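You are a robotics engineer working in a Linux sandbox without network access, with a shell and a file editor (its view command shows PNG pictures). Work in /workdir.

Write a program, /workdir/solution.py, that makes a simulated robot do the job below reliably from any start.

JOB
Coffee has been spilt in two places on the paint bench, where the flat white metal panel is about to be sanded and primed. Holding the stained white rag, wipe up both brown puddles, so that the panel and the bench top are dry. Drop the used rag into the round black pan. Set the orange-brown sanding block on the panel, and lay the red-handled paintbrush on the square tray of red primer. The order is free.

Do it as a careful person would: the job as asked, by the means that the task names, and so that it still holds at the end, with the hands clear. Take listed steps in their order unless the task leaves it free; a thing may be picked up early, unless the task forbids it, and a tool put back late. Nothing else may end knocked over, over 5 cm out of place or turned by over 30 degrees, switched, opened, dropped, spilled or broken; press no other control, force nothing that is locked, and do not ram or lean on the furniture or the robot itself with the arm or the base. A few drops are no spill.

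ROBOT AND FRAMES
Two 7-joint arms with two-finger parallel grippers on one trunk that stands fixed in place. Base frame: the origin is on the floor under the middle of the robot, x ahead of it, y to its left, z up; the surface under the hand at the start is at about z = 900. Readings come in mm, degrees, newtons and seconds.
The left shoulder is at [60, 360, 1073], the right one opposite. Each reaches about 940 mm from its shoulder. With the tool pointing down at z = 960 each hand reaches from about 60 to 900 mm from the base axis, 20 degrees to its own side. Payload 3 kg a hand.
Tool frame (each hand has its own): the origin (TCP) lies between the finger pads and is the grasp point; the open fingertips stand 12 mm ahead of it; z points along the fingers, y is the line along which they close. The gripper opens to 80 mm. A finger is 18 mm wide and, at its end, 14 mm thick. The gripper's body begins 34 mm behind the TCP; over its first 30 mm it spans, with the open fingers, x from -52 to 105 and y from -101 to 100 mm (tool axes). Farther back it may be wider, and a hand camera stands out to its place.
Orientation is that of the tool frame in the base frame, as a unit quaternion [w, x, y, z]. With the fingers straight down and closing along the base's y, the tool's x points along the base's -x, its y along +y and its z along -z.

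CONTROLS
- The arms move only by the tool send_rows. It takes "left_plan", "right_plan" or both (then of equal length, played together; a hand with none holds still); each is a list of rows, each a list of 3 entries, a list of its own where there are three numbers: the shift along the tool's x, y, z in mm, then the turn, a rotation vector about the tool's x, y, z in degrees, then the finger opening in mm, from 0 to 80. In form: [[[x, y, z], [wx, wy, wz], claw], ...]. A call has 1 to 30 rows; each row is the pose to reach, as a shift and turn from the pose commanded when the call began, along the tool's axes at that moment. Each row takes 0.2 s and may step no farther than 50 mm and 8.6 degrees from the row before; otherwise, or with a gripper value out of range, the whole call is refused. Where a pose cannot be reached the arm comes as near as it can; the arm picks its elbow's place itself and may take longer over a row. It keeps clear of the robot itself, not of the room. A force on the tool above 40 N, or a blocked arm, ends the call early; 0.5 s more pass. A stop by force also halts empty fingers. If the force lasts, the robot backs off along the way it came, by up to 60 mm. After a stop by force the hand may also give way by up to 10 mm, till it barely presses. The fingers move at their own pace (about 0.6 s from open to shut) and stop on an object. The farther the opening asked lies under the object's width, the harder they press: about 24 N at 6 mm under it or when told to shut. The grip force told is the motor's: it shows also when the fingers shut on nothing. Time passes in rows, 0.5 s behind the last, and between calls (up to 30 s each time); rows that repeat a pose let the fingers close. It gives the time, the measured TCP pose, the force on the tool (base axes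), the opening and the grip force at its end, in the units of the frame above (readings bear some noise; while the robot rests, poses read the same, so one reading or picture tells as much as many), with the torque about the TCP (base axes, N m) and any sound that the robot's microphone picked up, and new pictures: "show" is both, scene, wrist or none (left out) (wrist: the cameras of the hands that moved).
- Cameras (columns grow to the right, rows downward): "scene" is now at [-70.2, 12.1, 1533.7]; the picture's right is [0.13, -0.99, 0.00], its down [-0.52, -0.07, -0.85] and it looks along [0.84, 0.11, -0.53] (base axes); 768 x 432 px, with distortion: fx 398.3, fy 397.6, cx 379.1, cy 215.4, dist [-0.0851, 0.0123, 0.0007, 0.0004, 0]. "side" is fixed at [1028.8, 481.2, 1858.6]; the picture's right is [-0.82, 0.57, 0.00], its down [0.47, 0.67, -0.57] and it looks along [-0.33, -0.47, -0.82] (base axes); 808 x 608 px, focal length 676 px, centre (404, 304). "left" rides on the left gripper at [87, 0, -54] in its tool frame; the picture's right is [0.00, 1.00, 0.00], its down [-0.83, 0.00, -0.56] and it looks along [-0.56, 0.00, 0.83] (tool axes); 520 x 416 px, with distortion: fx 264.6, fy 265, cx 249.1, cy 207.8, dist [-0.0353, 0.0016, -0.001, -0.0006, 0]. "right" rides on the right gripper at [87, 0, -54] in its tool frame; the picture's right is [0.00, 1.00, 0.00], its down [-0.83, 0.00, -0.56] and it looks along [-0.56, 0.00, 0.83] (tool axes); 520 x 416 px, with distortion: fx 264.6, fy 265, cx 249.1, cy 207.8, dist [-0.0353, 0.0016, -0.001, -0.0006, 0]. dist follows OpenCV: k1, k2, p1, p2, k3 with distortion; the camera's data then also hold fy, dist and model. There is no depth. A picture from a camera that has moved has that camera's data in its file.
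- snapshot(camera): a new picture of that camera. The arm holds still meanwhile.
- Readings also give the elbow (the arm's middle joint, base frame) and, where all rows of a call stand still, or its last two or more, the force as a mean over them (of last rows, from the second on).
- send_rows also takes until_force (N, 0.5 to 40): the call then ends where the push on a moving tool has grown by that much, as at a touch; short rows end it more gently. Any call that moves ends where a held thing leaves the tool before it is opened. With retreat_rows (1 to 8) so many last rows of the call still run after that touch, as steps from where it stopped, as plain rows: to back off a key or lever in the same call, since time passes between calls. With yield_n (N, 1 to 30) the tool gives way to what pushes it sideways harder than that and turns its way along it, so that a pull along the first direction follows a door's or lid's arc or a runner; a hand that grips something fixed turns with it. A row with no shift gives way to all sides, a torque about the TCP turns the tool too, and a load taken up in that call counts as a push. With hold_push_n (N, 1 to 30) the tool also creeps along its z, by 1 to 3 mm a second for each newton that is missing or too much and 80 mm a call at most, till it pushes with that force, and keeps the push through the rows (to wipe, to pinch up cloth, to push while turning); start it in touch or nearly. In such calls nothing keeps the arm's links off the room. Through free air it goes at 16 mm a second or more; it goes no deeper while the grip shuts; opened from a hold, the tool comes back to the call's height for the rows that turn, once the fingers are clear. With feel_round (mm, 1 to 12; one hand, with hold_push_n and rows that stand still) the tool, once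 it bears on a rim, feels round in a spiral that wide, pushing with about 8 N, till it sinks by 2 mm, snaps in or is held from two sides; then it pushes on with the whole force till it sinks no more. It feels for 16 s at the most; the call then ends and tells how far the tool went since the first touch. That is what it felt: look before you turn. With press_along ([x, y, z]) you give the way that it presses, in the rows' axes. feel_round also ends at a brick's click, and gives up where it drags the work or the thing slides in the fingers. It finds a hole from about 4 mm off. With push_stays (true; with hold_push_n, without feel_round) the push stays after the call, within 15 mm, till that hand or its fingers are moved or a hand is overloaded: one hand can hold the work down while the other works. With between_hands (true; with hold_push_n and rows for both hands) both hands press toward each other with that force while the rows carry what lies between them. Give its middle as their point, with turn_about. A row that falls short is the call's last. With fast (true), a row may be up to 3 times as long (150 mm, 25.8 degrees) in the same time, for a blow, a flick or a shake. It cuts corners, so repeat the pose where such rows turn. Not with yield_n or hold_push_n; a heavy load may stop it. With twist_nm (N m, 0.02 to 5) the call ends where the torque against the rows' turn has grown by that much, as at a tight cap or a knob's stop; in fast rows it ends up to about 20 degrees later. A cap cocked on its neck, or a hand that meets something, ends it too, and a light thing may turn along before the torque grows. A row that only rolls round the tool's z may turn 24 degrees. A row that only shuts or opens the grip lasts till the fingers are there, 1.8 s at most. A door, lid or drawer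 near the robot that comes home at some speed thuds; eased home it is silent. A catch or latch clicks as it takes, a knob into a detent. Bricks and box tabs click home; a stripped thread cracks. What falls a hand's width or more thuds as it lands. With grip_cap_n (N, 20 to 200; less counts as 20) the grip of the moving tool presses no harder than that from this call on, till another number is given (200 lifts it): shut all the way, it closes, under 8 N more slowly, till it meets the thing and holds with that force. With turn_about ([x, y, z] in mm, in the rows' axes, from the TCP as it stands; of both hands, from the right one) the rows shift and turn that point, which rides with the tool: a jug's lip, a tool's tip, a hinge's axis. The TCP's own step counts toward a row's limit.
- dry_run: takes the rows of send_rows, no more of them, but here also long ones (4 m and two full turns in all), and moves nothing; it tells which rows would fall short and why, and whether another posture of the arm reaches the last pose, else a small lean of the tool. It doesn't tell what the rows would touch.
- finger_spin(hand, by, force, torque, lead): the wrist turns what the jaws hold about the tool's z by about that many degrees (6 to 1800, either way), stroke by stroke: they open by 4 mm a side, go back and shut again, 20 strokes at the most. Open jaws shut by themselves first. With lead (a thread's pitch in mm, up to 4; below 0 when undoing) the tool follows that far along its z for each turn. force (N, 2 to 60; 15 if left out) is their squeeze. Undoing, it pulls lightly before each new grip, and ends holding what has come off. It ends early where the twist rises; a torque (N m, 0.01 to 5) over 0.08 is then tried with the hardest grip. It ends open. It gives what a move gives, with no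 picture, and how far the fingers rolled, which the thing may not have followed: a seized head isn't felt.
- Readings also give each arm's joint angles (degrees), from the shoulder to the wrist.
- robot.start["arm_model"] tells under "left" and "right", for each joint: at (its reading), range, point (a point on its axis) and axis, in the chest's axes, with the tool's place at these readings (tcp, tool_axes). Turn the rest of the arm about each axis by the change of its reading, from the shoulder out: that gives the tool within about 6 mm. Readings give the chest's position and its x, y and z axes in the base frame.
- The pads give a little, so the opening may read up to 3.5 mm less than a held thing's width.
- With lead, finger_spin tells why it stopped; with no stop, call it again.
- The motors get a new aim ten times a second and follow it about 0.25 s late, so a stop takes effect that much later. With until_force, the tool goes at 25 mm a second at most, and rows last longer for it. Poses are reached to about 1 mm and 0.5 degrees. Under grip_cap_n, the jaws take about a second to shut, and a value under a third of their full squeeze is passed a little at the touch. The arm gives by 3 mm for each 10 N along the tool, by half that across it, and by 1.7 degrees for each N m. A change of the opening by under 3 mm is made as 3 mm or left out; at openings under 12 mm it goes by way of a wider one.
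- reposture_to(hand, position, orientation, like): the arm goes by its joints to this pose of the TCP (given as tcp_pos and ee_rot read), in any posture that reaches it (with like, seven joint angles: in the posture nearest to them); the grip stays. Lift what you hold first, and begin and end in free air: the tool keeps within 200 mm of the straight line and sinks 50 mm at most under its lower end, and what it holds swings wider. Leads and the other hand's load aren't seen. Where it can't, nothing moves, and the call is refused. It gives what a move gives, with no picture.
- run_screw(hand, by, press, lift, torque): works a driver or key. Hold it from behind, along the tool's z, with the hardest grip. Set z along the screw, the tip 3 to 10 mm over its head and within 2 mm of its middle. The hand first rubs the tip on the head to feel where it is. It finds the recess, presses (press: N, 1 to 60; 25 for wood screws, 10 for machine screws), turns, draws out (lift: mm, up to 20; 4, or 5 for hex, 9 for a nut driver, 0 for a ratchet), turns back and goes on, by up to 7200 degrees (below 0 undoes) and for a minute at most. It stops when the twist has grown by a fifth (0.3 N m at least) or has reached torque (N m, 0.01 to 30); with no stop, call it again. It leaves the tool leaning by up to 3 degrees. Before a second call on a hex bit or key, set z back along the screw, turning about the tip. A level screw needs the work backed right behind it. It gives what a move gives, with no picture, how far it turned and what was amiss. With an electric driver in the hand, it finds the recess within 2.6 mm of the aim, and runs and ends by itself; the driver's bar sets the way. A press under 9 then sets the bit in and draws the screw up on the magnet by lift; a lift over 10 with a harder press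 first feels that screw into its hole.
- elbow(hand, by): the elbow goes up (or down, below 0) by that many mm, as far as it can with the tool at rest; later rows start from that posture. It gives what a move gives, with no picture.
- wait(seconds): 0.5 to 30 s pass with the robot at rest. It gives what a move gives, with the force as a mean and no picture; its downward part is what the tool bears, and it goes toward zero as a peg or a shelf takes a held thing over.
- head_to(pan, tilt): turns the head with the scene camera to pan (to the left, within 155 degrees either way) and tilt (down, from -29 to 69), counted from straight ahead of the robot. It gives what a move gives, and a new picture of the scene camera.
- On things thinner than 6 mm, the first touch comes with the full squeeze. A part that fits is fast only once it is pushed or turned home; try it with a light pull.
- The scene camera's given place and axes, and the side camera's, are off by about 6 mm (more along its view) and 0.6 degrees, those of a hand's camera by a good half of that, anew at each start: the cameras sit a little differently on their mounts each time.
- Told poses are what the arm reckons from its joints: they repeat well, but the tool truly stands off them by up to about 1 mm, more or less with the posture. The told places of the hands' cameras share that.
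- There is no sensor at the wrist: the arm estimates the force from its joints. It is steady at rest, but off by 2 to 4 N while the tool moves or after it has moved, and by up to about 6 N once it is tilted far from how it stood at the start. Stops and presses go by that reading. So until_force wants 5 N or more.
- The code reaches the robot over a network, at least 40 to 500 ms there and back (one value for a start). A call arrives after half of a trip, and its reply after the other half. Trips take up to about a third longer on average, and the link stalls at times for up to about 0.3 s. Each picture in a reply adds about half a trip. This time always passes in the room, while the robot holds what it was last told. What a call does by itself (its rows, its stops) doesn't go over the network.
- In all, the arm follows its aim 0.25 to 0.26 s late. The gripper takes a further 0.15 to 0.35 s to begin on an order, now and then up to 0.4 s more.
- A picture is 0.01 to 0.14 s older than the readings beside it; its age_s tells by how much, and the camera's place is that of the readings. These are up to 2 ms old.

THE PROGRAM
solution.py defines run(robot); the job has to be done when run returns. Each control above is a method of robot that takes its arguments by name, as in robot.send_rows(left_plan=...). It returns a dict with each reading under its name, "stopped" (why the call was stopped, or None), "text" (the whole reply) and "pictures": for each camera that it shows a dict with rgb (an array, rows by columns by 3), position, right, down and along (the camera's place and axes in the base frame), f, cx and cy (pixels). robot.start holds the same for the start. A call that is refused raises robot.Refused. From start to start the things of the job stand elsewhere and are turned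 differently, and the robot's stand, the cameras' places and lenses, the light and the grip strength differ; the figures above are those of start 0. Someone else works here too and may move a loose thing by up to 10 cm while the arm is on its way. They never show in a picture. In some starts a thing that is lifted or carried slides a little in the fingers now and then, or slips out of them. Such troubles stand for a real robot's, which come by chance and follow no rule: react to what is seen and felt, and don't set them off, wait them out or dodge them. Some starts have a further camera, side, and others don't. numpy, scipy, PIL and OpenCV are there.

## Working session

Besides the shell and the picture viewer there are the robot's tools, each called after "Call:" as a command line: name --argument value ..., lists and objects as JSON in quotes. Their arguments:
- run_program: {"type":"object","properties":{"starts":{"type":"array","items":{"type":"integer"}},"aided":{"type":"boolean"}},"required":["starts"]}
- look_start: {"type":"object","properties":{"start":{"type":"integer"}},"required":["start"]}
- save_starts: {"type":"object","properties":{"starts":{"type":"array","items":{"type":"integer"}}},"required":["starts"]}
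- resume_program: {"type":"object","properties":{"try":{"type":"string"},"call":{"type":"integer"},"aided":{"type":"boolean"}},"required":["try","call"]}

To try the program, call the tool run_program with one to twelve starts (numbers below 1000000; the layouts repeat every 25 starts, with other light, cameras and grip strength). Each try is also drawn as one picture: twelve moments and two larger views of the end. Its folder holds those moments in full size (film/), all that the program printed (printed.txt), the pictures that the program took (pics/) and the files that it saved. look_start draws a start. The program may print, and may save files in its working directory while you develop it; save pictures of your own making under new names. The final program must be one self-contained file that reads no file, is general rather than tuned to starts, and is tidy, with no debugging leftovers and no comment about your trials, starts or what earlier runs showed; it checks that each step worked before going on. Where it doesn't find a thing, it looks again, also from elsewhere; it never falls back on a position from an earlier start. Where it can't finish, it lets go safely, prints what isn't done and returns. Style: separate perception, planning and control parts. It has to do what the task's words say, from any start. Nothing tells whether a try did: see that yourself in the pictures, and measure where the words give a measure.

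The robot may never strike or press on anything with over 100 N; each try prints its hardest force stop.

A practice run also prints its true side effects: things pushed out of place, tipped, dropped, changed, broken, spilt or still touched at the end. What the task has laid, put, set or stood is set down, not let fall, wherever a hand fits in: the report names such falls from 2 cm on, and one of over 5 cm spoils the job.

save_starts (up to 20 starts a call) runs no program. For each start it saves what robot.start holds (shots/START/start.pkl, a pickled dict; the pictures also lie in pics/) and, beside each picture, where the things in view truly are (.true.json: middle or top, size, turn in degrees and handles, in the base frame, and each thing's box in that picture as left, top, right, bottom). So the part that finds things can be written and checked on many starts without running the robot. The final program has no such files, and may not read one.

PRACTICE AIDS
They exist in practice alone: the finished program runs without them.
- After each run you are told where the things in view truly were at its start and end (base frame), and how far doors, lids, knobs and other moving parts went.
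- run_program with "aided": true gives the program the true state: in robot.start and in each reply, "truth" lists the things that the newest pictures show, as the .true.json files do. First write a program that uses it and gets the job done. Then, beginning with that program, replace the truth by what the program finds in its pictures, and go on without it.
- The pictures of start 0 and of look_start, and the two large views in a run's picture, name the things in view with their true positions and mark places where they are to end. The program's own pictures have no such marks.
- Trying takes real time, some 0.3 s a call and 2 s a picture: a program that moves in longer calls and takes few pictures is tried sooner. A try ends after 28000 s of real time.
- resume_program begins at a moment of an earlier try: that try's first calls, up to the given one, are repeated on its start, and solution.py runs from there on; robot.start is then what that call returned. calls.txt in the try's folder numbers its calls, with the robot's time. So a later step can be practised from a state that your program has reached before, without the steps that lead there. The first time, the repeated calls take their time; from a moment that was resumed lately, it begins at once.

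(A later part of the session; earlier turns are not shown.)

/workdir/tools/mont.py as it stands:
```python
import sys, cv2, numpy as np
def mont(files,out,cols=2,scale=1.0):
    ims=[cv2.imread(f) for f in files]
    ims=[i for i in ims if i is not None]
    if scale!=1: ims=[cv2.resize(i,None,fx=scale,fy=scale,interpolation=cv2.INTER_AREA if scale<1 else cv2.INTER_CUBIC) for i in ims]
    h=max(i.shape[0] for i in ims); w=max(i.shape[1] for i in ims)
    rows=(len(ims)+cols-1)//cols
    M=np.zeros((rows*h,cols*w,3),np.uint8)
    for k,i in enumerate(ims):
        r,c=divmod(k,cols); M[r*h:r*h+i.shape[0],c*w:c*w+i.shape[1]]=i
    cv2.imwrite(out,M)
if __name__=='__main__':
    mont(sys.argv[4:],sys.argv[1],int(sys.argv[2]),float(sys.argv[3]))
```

```bash
cd /workdir; python3 tools/mont.py scratch/m1.png 3 0.66 shots/{13,14,15,16,17,18,19,20,21,22,23,24}/pics/000_scene.png
cat > tools/layouts.py <<'E'
import json,glob,pickle,numpy as np
def truth(s):
    d={}
    for f in glob.glob(f'/workdir/shots/{s}/pics/*.true.json'):
        for t in json.load(open(f))['things']: d[t['name']]=t
    return d
if __name__=='__main__':
  for s in range(25):
    d=truth(s)
    st=pickle.load(open(f'/workdir/shots/{s}/start.pkl','rb'))
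    p=d['trailer door patch']; a=np.radians(p['yaw']+90); R=np.array([[np.cos(a),-np.sin(a)],[np.sin(a),np.cos(a)]])
    loc=lambda n:(R.T@(np.array(d[n]['centre'][:2])-p['centre'][:2])+[590,-120]).round().astype(int).tolist() if n in d else None
    g=lambda n:(np.array(d[n]['centre'][:2]).astype(int).tolist(),d[n].get('yaw')) if n in d else None
    print(s,'side' in st['pictures'],'pan',g('trailer door patch'),'rag',g('shop rag')[0],'blk',g('sanding block'),'br',g('paint brush'),'| loc',loc('sanding block'),loc('paint brush'),loc('primer tray'),loc('oil drain pan'),loc('shop rag'))
E
python3 tools/layouts.py
```

```text
0 True pan ([590, -120], -90.0) rag [970, -251] blk ([617, 437], -93.0) br ([496, 283], -92.0) | loc [617, 437] [496, 283] [710, 180] [770, -310] [970, -251]
1 True pan ([590, -120], -90.0) rag [970, -251] blk ([648, 377], 42.0) br ([487, 281], 83.0) | loc [648, 377] [487, 281] [710, 180] [770, -310] [970, -251]
2 True pan ([544, -7], -135.0) rag [721, -369] blk ([952, 426], -83.0) br ([713, 187], 39.0) | loc [572, 475] [572, 137] [710, 180] [770, -310] [971, -251]
3 True pan ([544, -7], -135.0) rag [721, -369] blk ([961, 425], -49.0) br ([675, 249], -161.0) | loc [579, 480] [502, 154] [710, 180] [770, -310] [971, -251]
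4 True pan ([509, 28], -135.0) rag [685, -333] blk ([886, 460], -2.0) br ([710, 341], -118.0) | loc [551, 452] [511, 243] [710, 181] [770, -310] [970, -251]
5 True pan ([580, 99], -135.0) rag [756, -263] blk ([895, 375], -116.0) br ([716, 397], -143.0) | loc [618, 298] [475, 187] [710, 180] [770, -310] [970, -252]
6 True pan ([544, 64], -135.0) rag [721, -298] blk ([945, 386], 115.0) br ([769, 407], -139.0) | loc [646, 391] [507, 282] [710, 180] [770, -310] [971, -251]
7 True pan ([390, 380], -90.0) rag [770, 249] blk ([511, 898], 95.0) br ([339, 579], -173.0) | loc [711, 398] [539, 79] [710, 180] [770, -310] [970, -251]
8 True pan ([544, 64], -135.0) rag [721, -298] blk ([914, 396], 73.0) br ([829, 464], -137.0) | loc [617, 376] [509, 364] [710, 180] [770, -310] [971, -251]
9 True pan ([544, 64], -135.0) rag [721, -298] blk ([926, 493], 28.0) br ([689, 295], -67.0) | loc [557, 453] [529, 146] [710, 180] [770, -310] [971, -251]
10 True pan ([590, -120], -90.0) rag [970, -251] blk ([733, 458], 146.0) br ([539, 391], -58.0) | loc [733, 458] [539, 391] [710, 180] [770, -310] [970, -251]
11 True pan ([580, 28], -135.0) rag [756, -333] blk ([945, 501], 49.0) br ([716, 271], 18.0) | loc [514, 473] [514, 148] [710, 181] [770, -310] [970, -251]
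12 True pan ([580, 28], -135.0) rag [756, -333] blk ([904, 485], 94.0) br ([721, 237], -89.0) | loc [496, 432] [542, 127] [710, 180] [770, -310] [970, -251]
13 True pan ([544, 134], -135.0) rag [721, -227] blk ([902, 500], -145.0) br ([708, 329], -140.0) | loc [584, 392] [568, 134] [710, 181] [770, -310] [970, -250]
14 True pan ([544, -7], -135.0) rag [721, -369] blk ([912, 240], -78.0) br ([668, 158], -65.0) | loc [676, 315] [561, 84] [710, 180] [770, -310] [971, -251]
15 True pan ([580, 99], -135.0) rag [756, -263] blk ([926, 529], 179.0) br ([725, 327], -157.0) | loc [531, 429] [531, 144] [710, 180] [770, -310] [970, -252]
16 True pan ([544, 64], -135.0) rag [721, -298] blk ([951, 317], 179.0) br ([708, 286], 106.0) | loc [699, 347] [549, 153] [710, 180] [770, -310] [971, -251]
17 True pan ([580, 99], -135.0) rag [756, -263] blk ([960, 434], 90.0) br ([808, 439], 43.0) | loc [622, 386] [511, 282] [710, 180] [774, -274] [970, -252]
18 True pan ([544, 64], -135.0) rag [721, -298] blk ([966, 471], -143.0) br ([778, 437], -118.0) | loc [601, 466] [492, 309] [710, 180] [770, -310] [971, -251]
19 True pan ([544, -7], -135.0) rag [721, -369] blk ([810, 333], -154.0) br ([682, 221], -27.0) | loc [538, 309] [526, 139] [710, 180] [770, -310] [971, -251]
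20 True pan ([509, 28], -135.0) rag [685, -333] blk ([961, 261], -107.0) br ([675, 239], -167.0) | loc [745, 364] [558, 147] [710, 181] [770, -310] [970, -251]
21 True pan ([580, 99], -135.0) rag [756, -263] blk ([925, 489], 65.0) br ([795, 380], 118.0) | loc [558, 400] [543, 231] [710, 180] [770, -310] [970, -252]
22 True pan ([590, -120], -90.0) rag [970, -251] blk ([731, 399], -61.0) br ([519, 379], 109.0) | loc [731, 399] [519, 379] [710, 180] [770, -310] [970, -251]
23 True pan ([590, -120], -90.0) rag [970, -251] blk ([739, 537], 167.0) br ([576, 138], 73.0) | loc [739, 537] [576, 138] [710, 180] [770, -310] [970, -251]
24 True pan ([580, 99], -135.0) rag [756, -263] blk ([862, 531], 85.0) br ([748, 320], -131.0) | loc [484, 385] [553, 155] [710, 180] [770, -310] [970, -252]
```

View /workdir/scratch/m1.png

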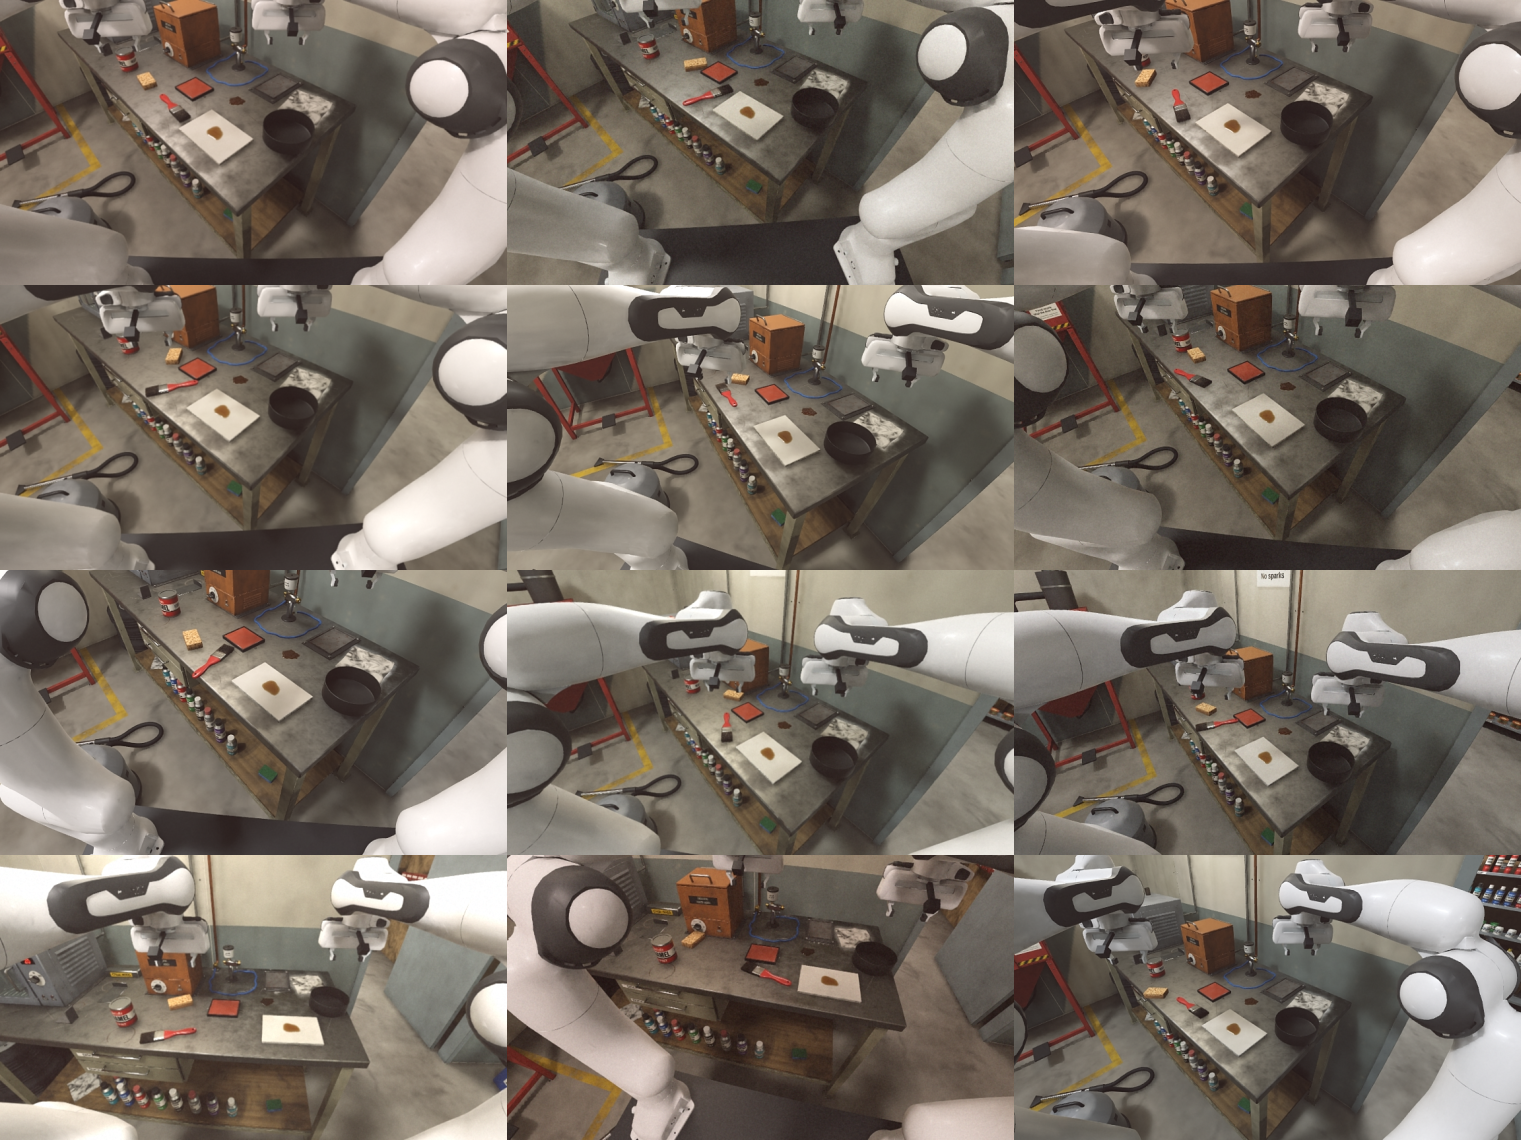

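```bash
cd /workdir; mkdir -p src; cat > src/explib.py <<'E'
import math, time
import numpy as np, cv2
from scipy.spatial.transform import Rotation as Rot

def quat_R(q): return Rot.from_quat([q[1],q[2],q[3],q[0]]).as_matrix()
def R_quat(R):
    x,y,z,w=Rot.from_matrix(R).as_quat(); return [float(w),float(x),float(y),float(z)]
DOWN=np.array([[-1,0,0],[0,1,0],[0,0,-1.]])
def rz(d): return Rot.from_euler('z',d,degrees=True).as_matrix()
def tool(yaw,tilt=0,az=0):
    ax=np.array([math.sin(math.radians(az)),-math.cos(math.radians(az)),0])
    return Rot.from_rotvec(ax*math.radians(tilt)).as_matrix()@rz(yaw)@DOWN
class X:
    def __init__(s,robot):
        s.r=robot; s.st=dict(robot.start); s.open={h:s.st[h+'_gripper_width'] for h in('left','right')}
    def upd(s,rep,tag='',h=None,full=False):
        s.st.update(rep); s.last=rep
        if full: print('---',tag,'\n',rep['text'])
        elif h: print('---',tag,'t',rep.get('clock'),'stop',rep['stopped'],'p',rep[h+'_tcp_pos'],'F',rep[h+'_ft_force'],'w',rep[h+'_gripper_width'],rep[h+'_finger_force'],'q',rep[h+'_joint angles'])
        return rep
    def pose(s,h): return np.array(s.st[h+'_tcp_pos'],float),quat_R(s.st[h+'_ee_rot'])
    def rows(s,h,wps,op=None,step=45,rstep=8):
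        p0,R0=s.pose(h); p,R=p0,R0; out=[]
        if op is not None: s.open[h]=op
        for q,Q in wps:
            q=np.array(q,float); Q=R if Q is None else Q
            w=Rot.from_matrix(R.T@Q).as_rotvec()
            n=max(1,math.ceil(np.linalg.norm(q-p)/step),math.ceil(np.degrees(np.linalg.norm(w))/rstep))
            for i in range(1,n+1):
                out.append((p+(q-p)*i/n,R@Rot.from_rotvec(w*i/n).as_matrix()))
            p,R=q,Q
        return out
    def enc(s,h,poses):
        p0,R0=s.pose(h)
        return [[(R0.T@(p-p0)).tolist(),np.degrees(Rot.from_matrix(R0.T@R).as_rotvec()).tolist(),float(min(80,s.open[h]))] for p,R in poses]
    def go(s,h,wps,op=None,step=45,rstep=8,tag='go',full=False,show=None,**kw):
        poses=s.rows(h,wps,op,step,rstep)
        while poses:
            ch,poses=poses[:20],poses[20:]
            k=dict(kw)
            if show and not poses: k['show']=show
            rep=s.upd(s.r.send_rows(**{h+'_plan':s.enc(h,ch)},**k),tag,h,full)
            if rep['stopped']: break
        return rep
    def still(s,h,n,op=None,tag='still',full=False,**kw):
        if op is not None: s.open[h]=op
        return s.upd(s.r.send_rows(**{h+'_plan':[[[0,0,0],[0,0,0],float(s.open[h])]]*n},**kw),tag,h,full)
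    def snap(s,c):
        rep=s.r.snapshot(camera=c); s.last=rep; return rep
    def thing(s,name,rep=None):
        for t in (rep or s.last).get('truth',[]):
            if t['name']==name: return t
E
cat > src/exp1.py <<'E'
def run(robot):
    x=X(robot); h='right'
    print(robot.start['truth'])
    rag=x.thing('shop rag',robot.start); pan=x.thing('trailer door patch',robot.start)
    c=np.array(rag['centre']); R=tool(0)
    x.go('left',[((450,450,1250),None)])
    x.go(h,[(c+[0,0,200],R)],op=60,show='both',full=True)
    x.go(h,[(c+[0,0,30],R)],show='wrist')
    x.go(h,[(c+[0,0,0],R)],step=5,until_force=6,full=True)
    x.still(h,8,op=0,hold_push_n=6,full=True,show='wrist')
    x.snap('side')
    x.go(h,[(c+[0,0,200],R)],step=25,show='both',full=True)
    print(x.thing('shop rag'))
    x.snap('side')
    p=np.array(pan['centre'])
    x.go(h,[(p+[0,0,200],R)],show='both')
    x.go(h,[(p+[0,0,60],R)],step=25,show='both')
    x.go(h,[(p+[0,0,0],R)],step=5,until_force=6,full=True,show='both')
    print(x.thing('shop rag'))
    x.snap('side')
    z=x.pose(h)[0][2]
    pts=[(np.array([p[0]+a,p[1]+b,z]),R) for a,b in[(30,0),(0,30),(-30,0),(0,-30),(30,0),(0,0)]]
    x.go(h,pts,step=15,hold_push_n=5,full=True,show='both')
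    x.go(h,[(p+[0,0,200],R)],step=25,show='both')
    x.snap('side')
    x.go(h,[(p+[100,-150,200],R)],step=25,show='both')
    print(x.last['truth'])
    x.snap('side')
E
cat src/explib.py src/exp1.py > solution.py
```

```text
(no output)
```

Call:
run_program --starts '[4]' --aided true

```text
start 4: the program ran to its end; ended at 33 s after 17 calls; force stops 0; side effects: white rag is still touched; picture: runs/003_start4/film.png
truly, at the start (base frame, mm): shop rag middle [685.0, -333.0, 901.0], its own corners [[663.0, -210.0, 901.0], [563.0, -356.0, 901.0], [708.0, -452.0, 903.0], [807.0, -313.0, 901.0]], 100% lying open; oil drain pan middle [502.0, -233.0, 930.0], turned 45.0 degrees; sanding block middle [886.0, 460.0, 915.0], turned -2.0 degrees; trailer door patch middle [509.0, 28.0, 906.0], turned -135.0 degrees; paint brush middle [710.0, 341.0, 908.0], turned -118.0 degrees; primer tray middle [806.0, 156.0, 908.0], turned 45.0 degrees; spray gun trigger middle [984.0, -63.0, 964.0], turned to -0.0 degrees (shut 0.0, open 22.0); spray gun middle [1004.0, -42.0, 999.0], turned -135.0 degrees; spray gun hose middle [972.0, -27.0, 906.0]
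truly, at the end (base frame, mm): shop rag middle [612.0, -130.0, 1064.0], its own corners [[562.0, -102.0, 1016.0], [580.0, -174.0, 1057.0], [653.0, -124.0, 1016.0], [678.0, -155.0, 1020.0]], 26% lying open; oil drain pan middle [502.0, -233.0, 930.0], turned 45.0 degrees; sanding block middle [886.0, 460.0, 915.0], turned -2.0 degrees; trailer door patch middle [509.0, 28.0, 906.0], turned -135.0 degrees; paint brush middle [710.0, 341.0, 908.0], turned -118.0 degrees; primer tray middle [806.0, 156.0, 908.0], turned 45.0 degrees; spray gun trigger middle [984.0, -63.0, 964.0], turned to -0.0 degrees (shut 0.0, open 22.0); spray gun middle [1004.0, -42.0, 999.0], turned -135.0 degrees; spray gun hose middle [972.0, -27.0, 906.0]
truly, parts that move: spray gun trigger turns from 0 (shut) to 22 (open) degrees: -0 at the start, -0 to -0 on the way, -0 at the end

left_finger_force: 0.1
left_joint angles: [-0.8, -28.4, -9.1, 120.3, -4.3, 87.7, -8.7]
left_elbow: [-19.1, 371.8, 1389.8]
right_tcp_pos: [510.6, 27.5, 928.6]
right_ee_rot: [0.001, -0.002, 1.0, -0.003]
right_ft_force: [5.2, -0.1, 5.2]
right_wrist_torque: [0.16, 0.21, 0.01]
right_gripper_width: 2.2
right_finger_force: 32.9
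right_joint angles: [26.7, 18.6, 14.6, 116.8, -6.9, 45.4, 45.2]
right_elbow: [208.0, -262.2, 1347.0]
right joints allow a turn about the tool's z of: [80.0, -280.0]
chest position: [0.2, -0.1, 1073.0]
chest axes: [[1.0, 0.0, -0.0001], [0.0, 1.0, 0.0], [0.0001, 0.0, 1.0]]
head pan, tilt: [-7.8, 39.1]
--- go t 29.9 stop None p [507.2, 28.1, 1103.5] F [1.6, -1.1, -0.3] w 2.2 31.9 q [25.7, 6.8, 16.1, 105.3, -2.2, 68.4, 42.2]
--- go t 32.5 stop None p [608.5, -122.8, 1104.8] F [1.7, 0.2, -1.0] w 2.2 32.2 q [15.5, 7.4, 8.2, 104.2, -0.9, 68.5, 24.3]
[{'name': 'shop rag', 'centre': [612.0, -130.0, 1063.0], 'corners': [[555.0, -101.0, 1058.0], [582.0, -174.0, 1057.0], [675.0, -155.0, 1018.0], [665.0, -114.0, 1029.0]], 'top_z': 1109.0, 'own_corners': [[561.0, -101.0, 1016.0], [582.0, -174.0, 1057.0], [653.0, -127.0, 1016.0], [675.0, -155.0, 1018.0]], 'lies_open': 0.26}, {'name': 'oil drain pan', 'centre': [502.0, -233.0, 930.0], 'size': [180.0, 178.0, 60.0], 'yaw': 45.0, 'tilt': 0, 'foot_top_z': [900.0, 960.0]}, {'name': 'sanding block', 'centre': [886.0, 460.0, 915.0], 'size': [110.0, 62.0, 30.0], 'yaw': -2.0, 'tilt': 0, 'foot_top_z': [900.0, 930.0]}, {'name': 'trailer door patch', 'centre': [509.0, 28.0, 906.0], 'size': [240.0, 160.0, 12.0], 'yaw': -135.0, 'tilt': 0, 'foot_top_z': [900.0, 912.0]}, {'name': 'paint brush', 'centre': [710.0, 341.0, 908.0], 'size': [220.0, 51.0, 17.0], 'yaw': -118.0, 'tilt': 0, 'foot_top_z': [900.0, 917.0], 'handles': [[740.0, 398.0, 908.0]]}, {'name': 'primer tray', 'centre': [806.0, 156.0, 908.0], 'size': [140.0, 120.0, 16.0], 'yaw': 45.0, 'tilt': 0, 'foot_top_z': [900.0, 916.0]}, {'name': 'spray gun trigger', 'centre': [984.0, -63.0, 964.0], 'handles': [[980.0, -66.0, 952.0]], 'moves': 'turns', 'axis': [0.71, -0.71, 0.0], 'pivot': [987.0, -59.0,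 990.0], 'now': -0.0, 'shut_open': [0.0, 22.0]}, {'name': 'spray gun', 'centre': [1004.0, -42.0, 999.0], 'size': [93.0, 72.0, 198.0], 'yaw': -135.0, 'tilt': 0, 'foot_top_z': [900.0, 1098.0]}, {'name': 'spray gun hose', 'centre': [972.0, -27.0, 906.0], 'corners': [[974.0, 120.0, 904.0], [838.0, -29.0, 904.0], [985.0, -186.0, 904.0], [1153.0, -21.0, 920.0]], 'top_z': 920.0}]
```

```bash
cd /workdir/runs/003_start4; ls . pics film; cat calls.txt | cut -c1-200; grep -v -E "^(left_|chest|head|right_elbow|right_wrist|\[\{)" printed.txt | cut -c1-330
```

```text
.:
calls.txt
film
film.png
pics
printed.txt
solution.py

film:
00_0s.png
01_3s.png
02_14s.png
03_16s.png
04_19s.png
05_21s.png
06_21s.png
07_23s.png
08_28s.png
09_30s.png
10_32s.png
11_33s.png

pics:
000_left.json
000_left.png
000_right.json
000_right.png
000_scene.json
000_scene.png
000_side.json
000_side.png
002_right.json
002_right.png
002_scene.json
002_scene.png
003_right.json
003_right.png
005_right.json
005_right.png
007_side.json
007_side.png
008_right.json
008_right.png
008_scene.json
008_scene.png
009_side.json
009_side.png
010_right.json
010_right.png
010_scene.json
010_scene.png
011_right.json
011_right.png
011_scene.json
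011_scene.png
012_right.json
012_right.png
012_scene.json
012_scene.png
013_side.json
013_side.png
014_right.json
014_right.png
014_scene.json
014_scene.png
015_right.json
015_right.png
015_scene.json
015_scene.png
016_side.json
016_side.png
017_right.json
017_right.png
017_scene.json
017_scene.png
018_side.json
018_side.png
1 1.6 s send_rows
2 3.2 s send_rows
3 4.9 s send_rows
4 6.8 s send_rows
5 13.8 s send_rows
6 14.0 s snapshot
7 16.3 s send_rows
8 16.5 s snapshot
9 19.0 s send_rows
10 20.9 s send_rows
11 23.4 s send_rows
12 23.6 s snapshot
13 27.6 s send_rows
14 29.9 s send_rows
15 30.1 s snapshot
16 32.5 s send_rows
17 32.7 s snapshot
--- go t 1.6 stop None p [450.2, 450.0, 1249.4] F [0.7, 0.0, 0.2] w 79.9 0.1 q [-0.8, -28.4, -9.2, 120.5, -4.2, 87.6, -8.8]
--- go 
 clock: 3.2
right_tcp_pos: [684.9, -332.1, 1100.9]
right_ee_rot: [0.0, 0.0, 1.0, 0.001]
right_ft_force: [1.2, 0.2, -0.9]
right_gripper_width: 59.9
right_finger_force: 0.0
right_joint angles: [4.1, 12.5, -1.8, 97.9, 0.5, 69.6, 2.2]
right joints allow a turn about the tool's z of: [120.0, -210.0]
--- go t 4.9 stop None p [684.9, -333.4, 931.0] F [1.4, -2.2, 0.2] w 59.9 0.0 q [3.9, 22.4, -1.5, 109.6, 0.7, 47.9, 2.0]
--- go 
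 clock: 6.8
right_tcp_pos: [685.4, -333.3, 913.7]
right_ee_rot: [0.0, 0.0, 1.0, -0.001]
right_ft_force: [1.3, -0.3, -0.5]
right_gripper_width: 59.9
right_finger_force: 0.1
right_joint angles: [3.9, 24.0, -1.5, 109.9, 0.7, 46.0, 2.0]
right joints allow a turn about the tool's z of: [150.0, -240.0]
stopped in row 6 (right hand): the force on the tool changed by as much as was asked; the commanded pose now lies on the row's line, as far along as the tool got
--- still 
 clock: 13.8
right_tcp_pos: [685.8, -333.3, 914.1]
right_ee_rot: [0.004, 0.001, 1.0, 0.0]
right_ft_force: [1.5, -1.1, 6.0]
right_mean force: [1.5, -1.18, 5.94]
right_gripper_width: 3.3
right_finger_force: 3.6
right_joint angles: [3.8, 24.0, -1.5, 110.1, 0.8, 45.6, 2.0]
right joints allow a turn about the tool's z of: [150.0, -240.0]
--- go 
 clock: 16.3
right_tcp_pos: [685.4, -333.6, 1097.3]
right_ee_rot: [-0.002, 0.001, 1.0, 0.0]
right_ft_force: [0.2, 0.6, -2.0]
right_gripper_width: 2.2
right_finger_force: 31.9
right_joint angles: [3.8, 12.7, -1.5, 97.9, 0.4, 69.6, 2.2]
right joints allow a turn about the tool's z of: [120.0, -210.0]
{'name': 'shop rag', 'centre': [689.0, -341.0, 1055.0], 'corners': [[635.0, -279.0, 1022.0], [650.0, -395.0, 1066.0], [755.0, -356.0, 1015.0], [753.0, -316.0, 1030.0]], 'top_z': 1102.0, 'own_corners': [[635.0, -279.0, 1022.0], [635.0, -375.0, 1032.0], [717.0, -358.0, 1004.0], [755.0, -356.0, 1015.0]], 'lies_open': 0.32}
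--- go t 19.0 stop None p [507.0, 28.0, 1105.7] F [1.7, -0.6, 0.5] w 2.2 32.4 q [25.3, 6.7, 16.4, 105.1, -1.9, 68.8, 42.0]
--- go t 20.9 stop None p [509.2, 28.2, 966.6] F [-0.2, -0.4, -0.9] w 2.2 32.1 q [25.9, 15.0, 15.6, 115.7, -5.1, 49.7, 44.4]
--- go 
 clock: 23.4
right_tcp_pos: [509.7, 27.6, 936.9]
right_ee_rot: [0.0, 0.002, 1.0, 0.002]
right_ft_force: [-0.4, 0.6, 1.2]
right_gripper_width: 2.2
right_finger_force: 32.3
right_joint angles: [26.1, 17.6, 15.2, 116.9, -6.1, 46.1, 45.0]
right joints allow a turn about the tool's z of: [80.0, -280.0]
stopped in row 9 (right hand): the force on the tool changed by as much as was asked; the commanded pose now lies on the row's line, as far along as the tool got
{'name': 'shop rag', 'centre': [514.0, 30.0, 923.0], 'corners': [[466.0, 74.0, 913.0], [447.0, -18.0, 929.0], [585.0, 36.0, 929.0], [597.0, 73.0, 923.0]], 'top_z': 943.0, 'own_corners': [[466.0, 74.0, 913.0], [447.0, -18.0, 929.0], [556.0, 22.0, 913.0], [597.0, 73.0, 923.0]], 'lies_open': 0.34}
--- go 
 clock: 27.6
right_tcp_pos: [510.6, 27.5, 928.6]
right_ee_rot: [0.001, -0.002, 1.0, -0.003]
right_ft_force: [5.2, -0.1, 5.2]
right_gripper_width: 2.2
right_finger_force: 32.9
right_joint angles: [26.7, 18.6, 14.6, 116.8, -6.9, 45.4, 45.2]
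right joints allow a turn about the tool's z of: [80.0, -280.0]
--- go t 29.9 stop None p [507.2, 28.1, 1103.5] F [1.6, -1.1, -0.3] w 2.2 31.9 q [25.7, 6.8, 16.1, 105.3, -2.2, 68.4, 42.2]
--- go t 32.5 stop None p [608.5, -122.8, 1104.8] F [1.7, 0.2, -1.0] w 2.2 32.2 q [15.5, 7.4, 8.2, 104.2, -0.9, 68.5, 24.3]
```

View /workdir/runs/003_start4/film.png

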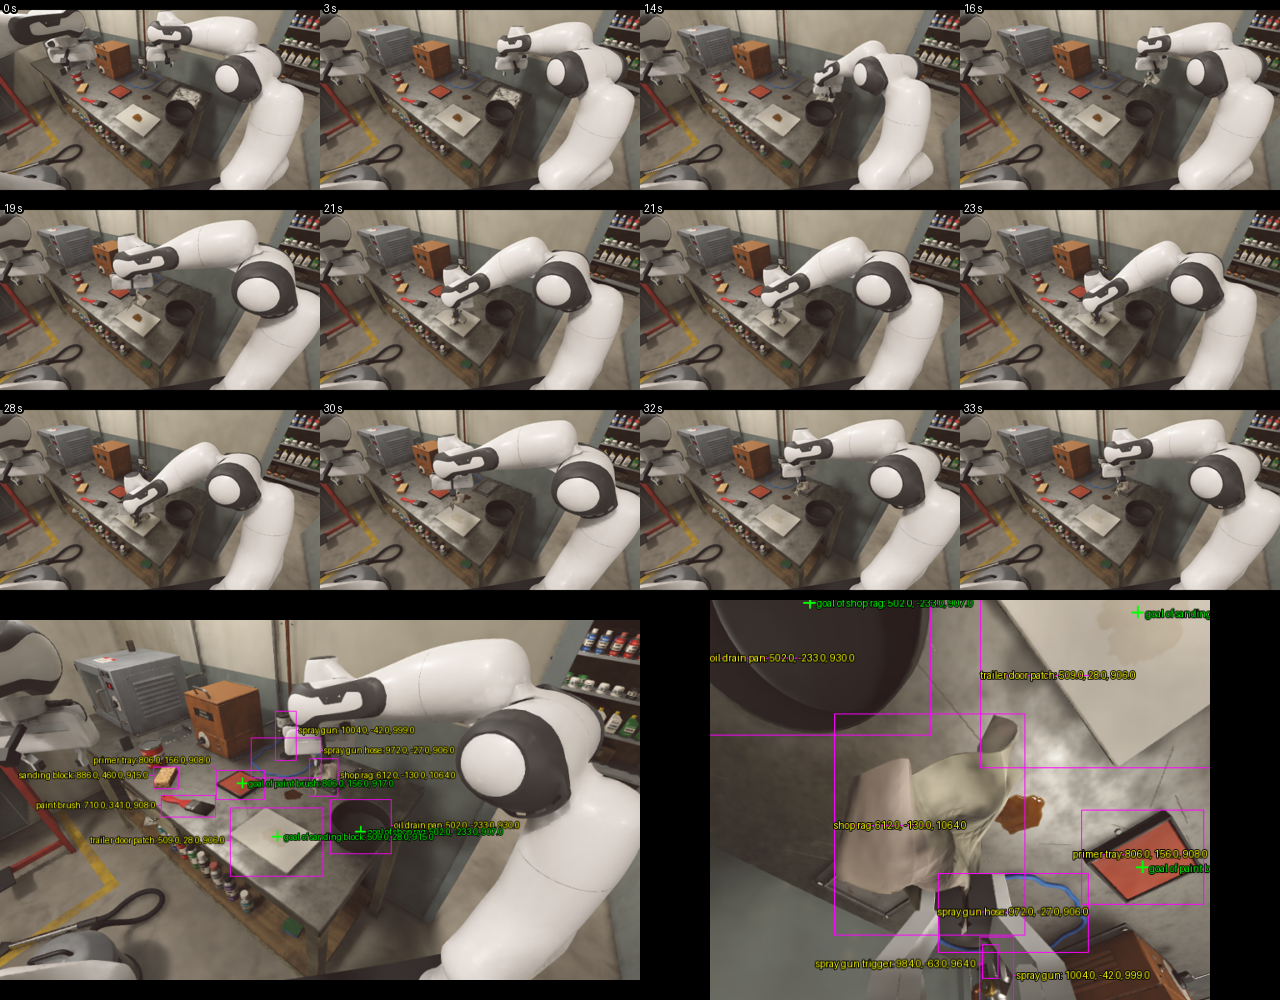

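```bash
cd /workdir; P=runs/003_start4/pics; python3 tools/mont.py scratch/m1.png 3 1 $P/{002,005,008,010,012,014,015,017}_right.png; python3 - <<'E'
import cv2
P='/workdir/runs/003_start4/pics/'
a=cv2.imread(P+'000_side.png');b=cv2.imread(P+'018_side.png')
import numpy as np
cv2.imwrite('/workdir/scratch/m2.png',np.hstack([a,b]))
E
```

```text
(no output)
```

View /workdir/scratch/m1.png

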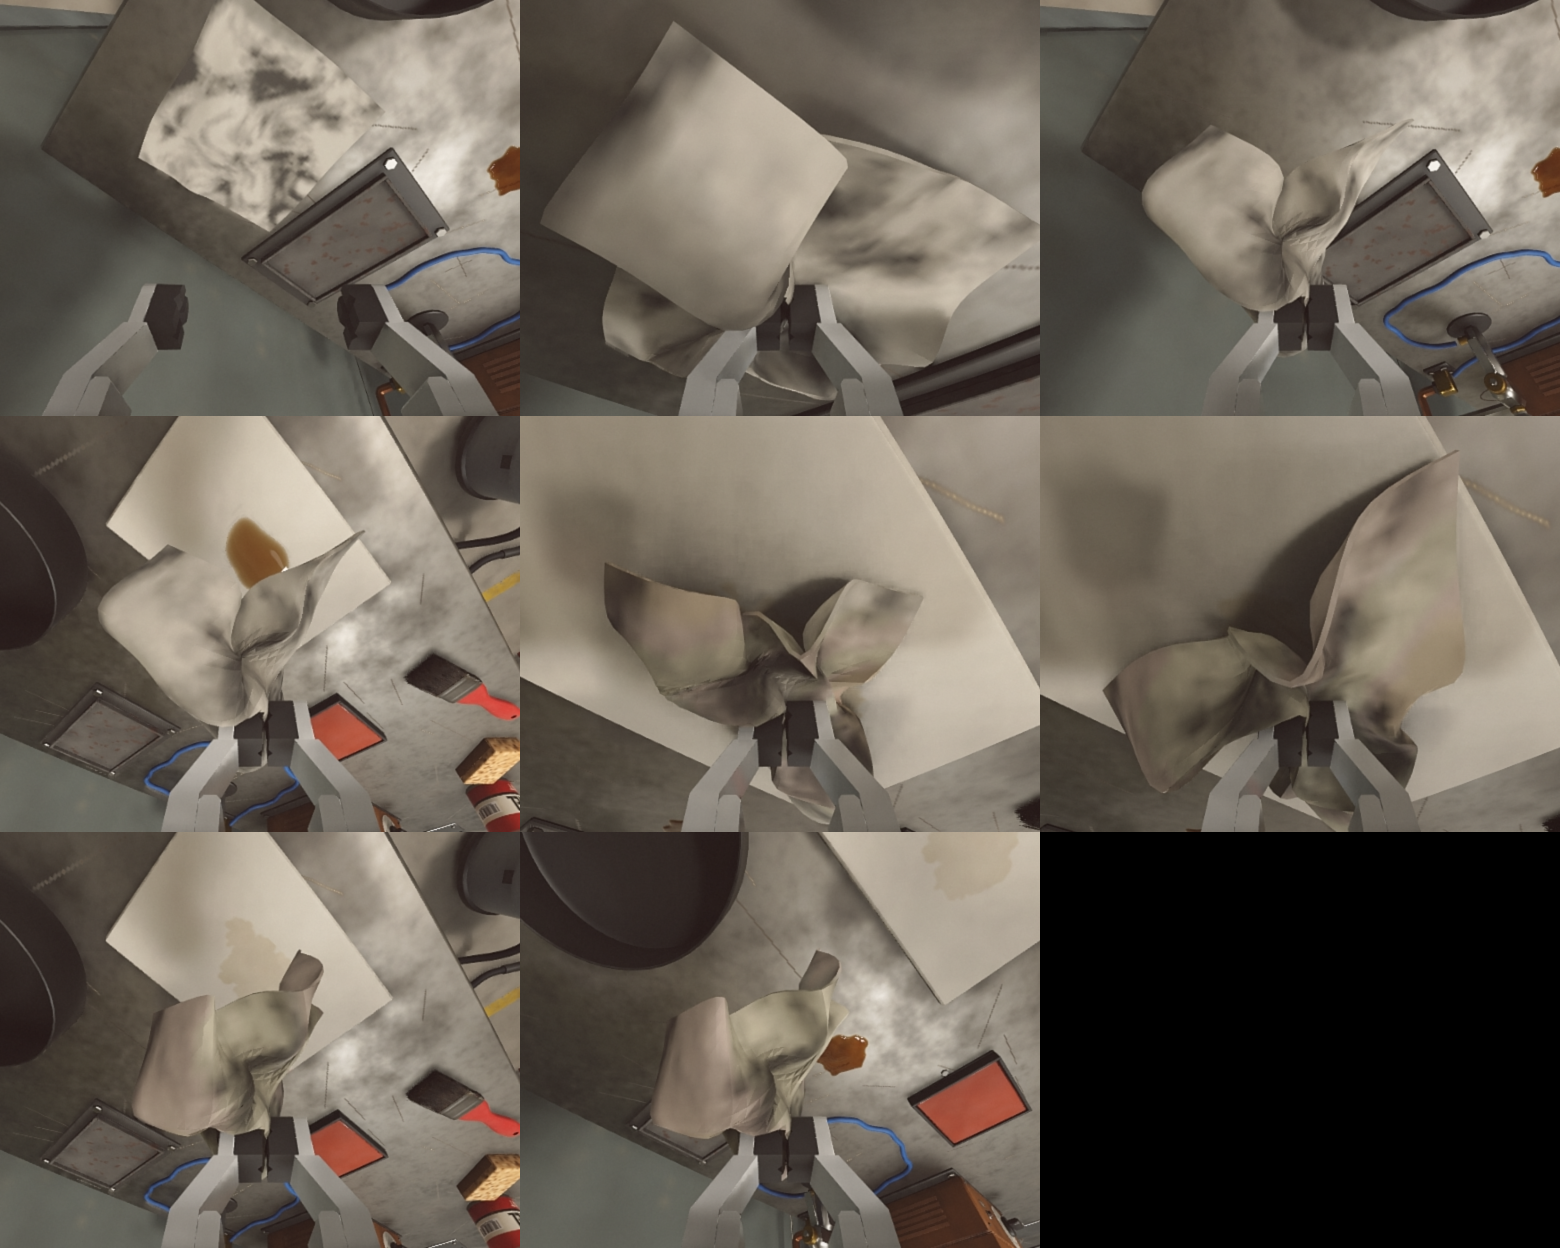

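View /workdir/scratch/m2.png

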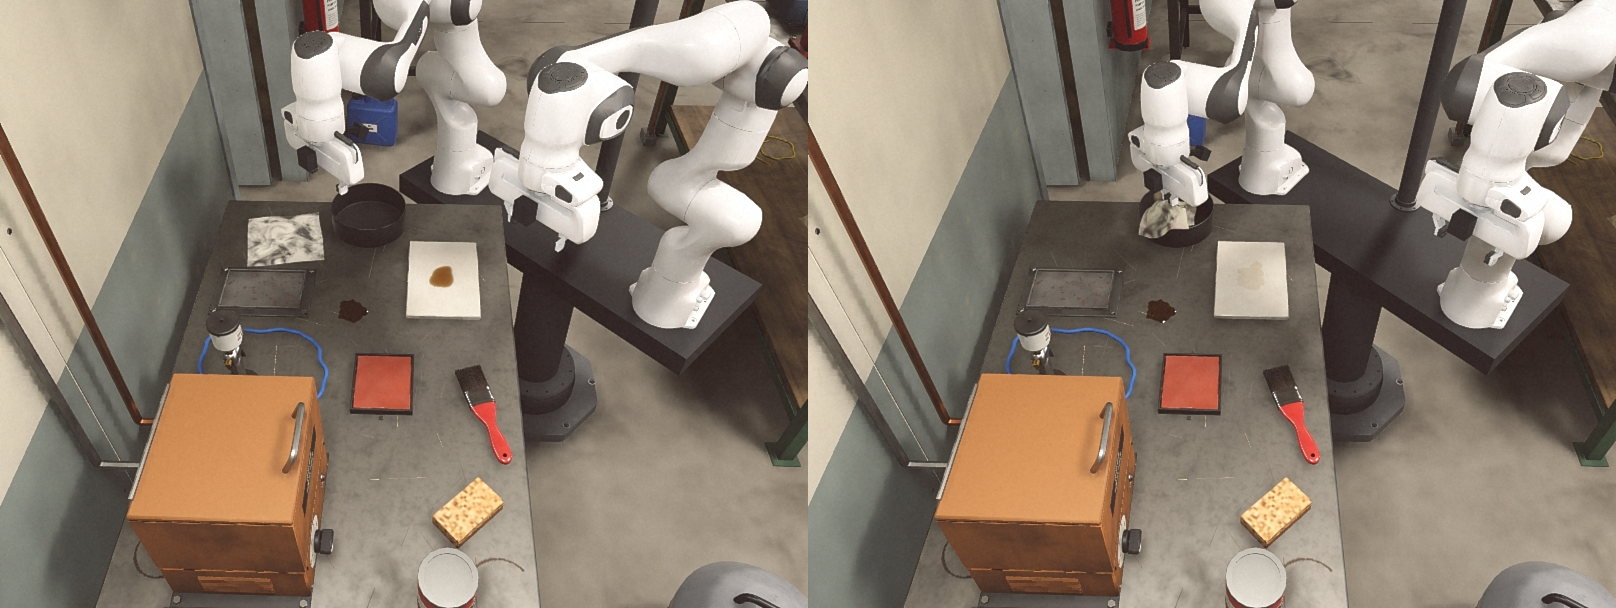

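```bash
cd /workdir; cat > src/exp2.py <<'E'
def run(robot):
    x=X(robot); h='right'; x.open[h]=0; R=tool(0)
    p=np.array([509.,28,912])
    def look(tag):
        x.go(h,[(np.array([600,-250,1100]),R)],tag='away')
        x.go('left',[(p+[10,0,200],tool(0,-25,0))],show='wrist',tag='LOOK '+tag)
        print('PIC',tag)
    def unlook():
        x.go('left',[((450,450,1200),tool(0))])
    look('a')
    x.upd(robot.wait(seconds=30)); x.snap('left')
    x.upd(robot.wait(seconds=30)); x.snap('left')
    for F in (5,10):
        unlook()
        x.go(h,[(p+[0,0,180],R),(p+[0,0,30],R)],step=40)
        z=x.pose(h)[0][2]
        x.still(h,3,hold_push_n=F)
        z=x.pose(h)[0][2]
        pts=[(np.array([p[0]+r*math.cos(a),p[1]+r*math.sin(a),z]),R) for r in(20,40,50) for a in np.arange(0,6.2,0.785)]
        x.go(h,pts,step=20,hold_push_n=F)
        x.go(h,[(p+[0,0,180],R)],step=25)
        look('b')
    print(x.last['truth'])
E
cat src/explib.py src/exp2.py > solution.py
```

```text
(no output)
```

Call:
resume_program --try "003_start4" --call 17 --aided true

```text
start 4: the program ran to its end; ended at 149 s after 24 calls; force stops 0; side effects: white rag is still touched; picture: runs/004_start4/film.png
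truly, at the start (base frame, mm): shop rag middle [685.0, -333.0, 901.0], its own corners [[663.0, -210.0, 901.0], [563.0, -356.0, 901.0], [708.0, -452.0, 903.0], [807.0, -313.0, 901.0]], 100% lying open; oil drain pan middle [502.0, -233.0, 930.0], turned 45.0 degrees; sanding block middle [886.0, 460.0, 915.0], turned -2.0 degrees; trailer door patch middle [509.0, 28.0, 906.0], turned -135.0 degrees; paint brush middle [710.0, 341.0, 908.0], turned -118.0 degrees; primer tray middle [806.0, 156.0, 908.0], turned 45.0 degrees; spray gun trigger middle [984.0, -63.0, 964.0], turned to -0.0 degrees (shut 0.0, open 22.0); spray gun middle [1004.0, -42.0, 999.0], turned -135.0 degrees; spray gun hose middle [972.0, -27.0, 906.0]
truly, at the end (base frame, mm): shop rag middle [602.0, -255.0, 1049.0], its own corners [[562.0, -213.0, 1010.0], [562.0, -278.0, 1002.0], [633.0, -251.0, 1021.0], [656.0, -275.0, 1011.0]], 24% lying open; oil drain pan middle [502.0, -233.0, 930.0], turned 45.0 degrees; sanding block middle [886.0, 460.0, 915.0], turned -2.0 degrees; trailer door patch middle [544.0, 9.0, 906.0], turned -121.0 degrees; paint brush middle [710.0, 341.0, 908.0], turned -118.0 degrees; primer tray middle [806.0, 156.0, 908.0], turned 45.0 degrees; spray gun trigger middle [984.0, -63.0, 964.0], turned to -0.0 degrees (shut 0.0, open 22.0)
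truly, parts that move: spray gun trigger turns from 0 (shut) to 22 (open) degrees: -0 at the start, -0 to -0 on the way, -0 at the end
w 79.9 0.1 q [16.6, 16.9, 17.0, 89.1, 8.7, 96.0, 33.3]
PIC b
--- go t 126.9 stop None p [451.0, 449.9, 1196.9] F [2.5, -0.8, -1.0] w 79.9 0.1 q [-3.1, -29.0, -7.9, 128.7, -3.7, 80.0, -9.6]
--- go t 129.9 stop None p [508.2, 28.9, 944.2] F [1.7, -1.1, 4.7] w 2.2 31.7 q [25.7, 17.0, 15.9, 116.8, -6.3, 46.7, 44.8]
--- still t 131.2 stop None p [509.0, 29.6, 943.4] F [2.0, -0.8, 8.7] w 2.2 32.1 q [25.7, 17.1, 15.8, 116.7, -6.3, 46.5, 44.9]
--- go t 135.8 stop None p [474.0, 15.2, 927.1] F [0.2, 5.0, 10.2] w 2.2 31.8 q [26.6, 13.5, 15.8, 124.7, -5.4, 42.5, 46.3]
--- go t 140.4 stop None p [526.5, -17.6, 926.9] F [-4.6, -2.4, 11.3] w 2.2 32.6 q [23.9, 16.5, 12.7, 119.9, -5.5, 44.5, 40.0]
--- go t 141.2 stop None p [544.7, -7.7, 936.0] F [0.3, -0.5, -1.4] w 2.2 32.2 q [23.9, 18.5, 12.7, 115.4, -5.4, 46.7, 39.5]
--- go t 143.4 stop None p [509.0, 28.6, 1092.6] F [0.9, 0.8, -0.7] w 2.2 32.2 q [26.0, 7.3, 15.6, 106.4, -2.1, 66.5, 42.7]
--- away t 145.4 stop None p [601.1, -250.6, 1098.6] F [1.3, -2.6, -1.0] w 2.2 32.6 q [10.0, -0.4, 1.3, 114.9, 0.3, 65.4, 10.9]
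--- LOOK b t 148.9 stop None p [520.1, 30.3, 1112.7] F [1.8, 1.4, -0.1] w 79.9 0.1 q [15.8, 16.4, 17.6, 89.8, 8.7, 95.7, 33.2]
PIC b
[{'name': 'shop rag', 'centre': [602.0, -255.0, 1049.0], 'corners': [[553.0, -218.0, 1029.0], [559.0, -295.0, 1016.0], [656.0, -275.0, 1011.0], [655.0, -236.0, 1025.0]], 'top_z': 1098.0, 'own_corners': [[562.0, -213.0, 1010.0], [563.0, -279.0, 1002.0], [633.0, -251.0, 1021.0], [656.0, -275.0, 1011.0]], 'lies_open': 0.25}, {'name': 'oil drain pan', 'centre': [502.0, -233.0, 930.0], 'size': [180.0, 178.0, 60.0], 'yaw': 45.0, 'tilt': 0, 'foot_top_z': [900.0, 960.0]}, {'name': 'sanding block', 'centre': [886.0, 460.0, 915.0], 'size': [110.0, 62.0, 30.0], 'yaw': -2.0, 'tilt': 0, 'foot_top_z': [900.0, 930.0]}, {'name': 'trailer door patch', 'centre': [544.0, 9.0, 906.0], 'size': [240.0, 160.0, 12.0], 'yaw': -121.0, 'tilt': 0, 'foot_top_z': [900.0, 912.0]}, {'name': 'paint brush', 'centre': [710.0, 341.0, 908.0], 'size': [220.0, 51.0, 17.0], 'yaw': -118.0, 'tilt': 0, 'foot_top_z': [900.0, 917.0], 'handles': [[740.0, 398.0, 908.0]]}, {'name': 'primer tray', 'centre': [806.0, 156.0, 908.0], 'size': [140.0, 120.0, 16.0], 'yaw': 45.0, 'tilt': 0, 'foot_top_z': [900.0, 916.0]}, {'name': 'spray gun trigger', 'centre': [984.0, -63.0, 964.0], 'handles': [[980.0, -66.0, 952.0]], 'moves': 'turns', 'axis': [0.71, -0.71, 0.0], 'pivot': [987.0, -59.0, 990.0], 'now': -0.0, 'shut_open': [0.0, 22.0]}]
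```

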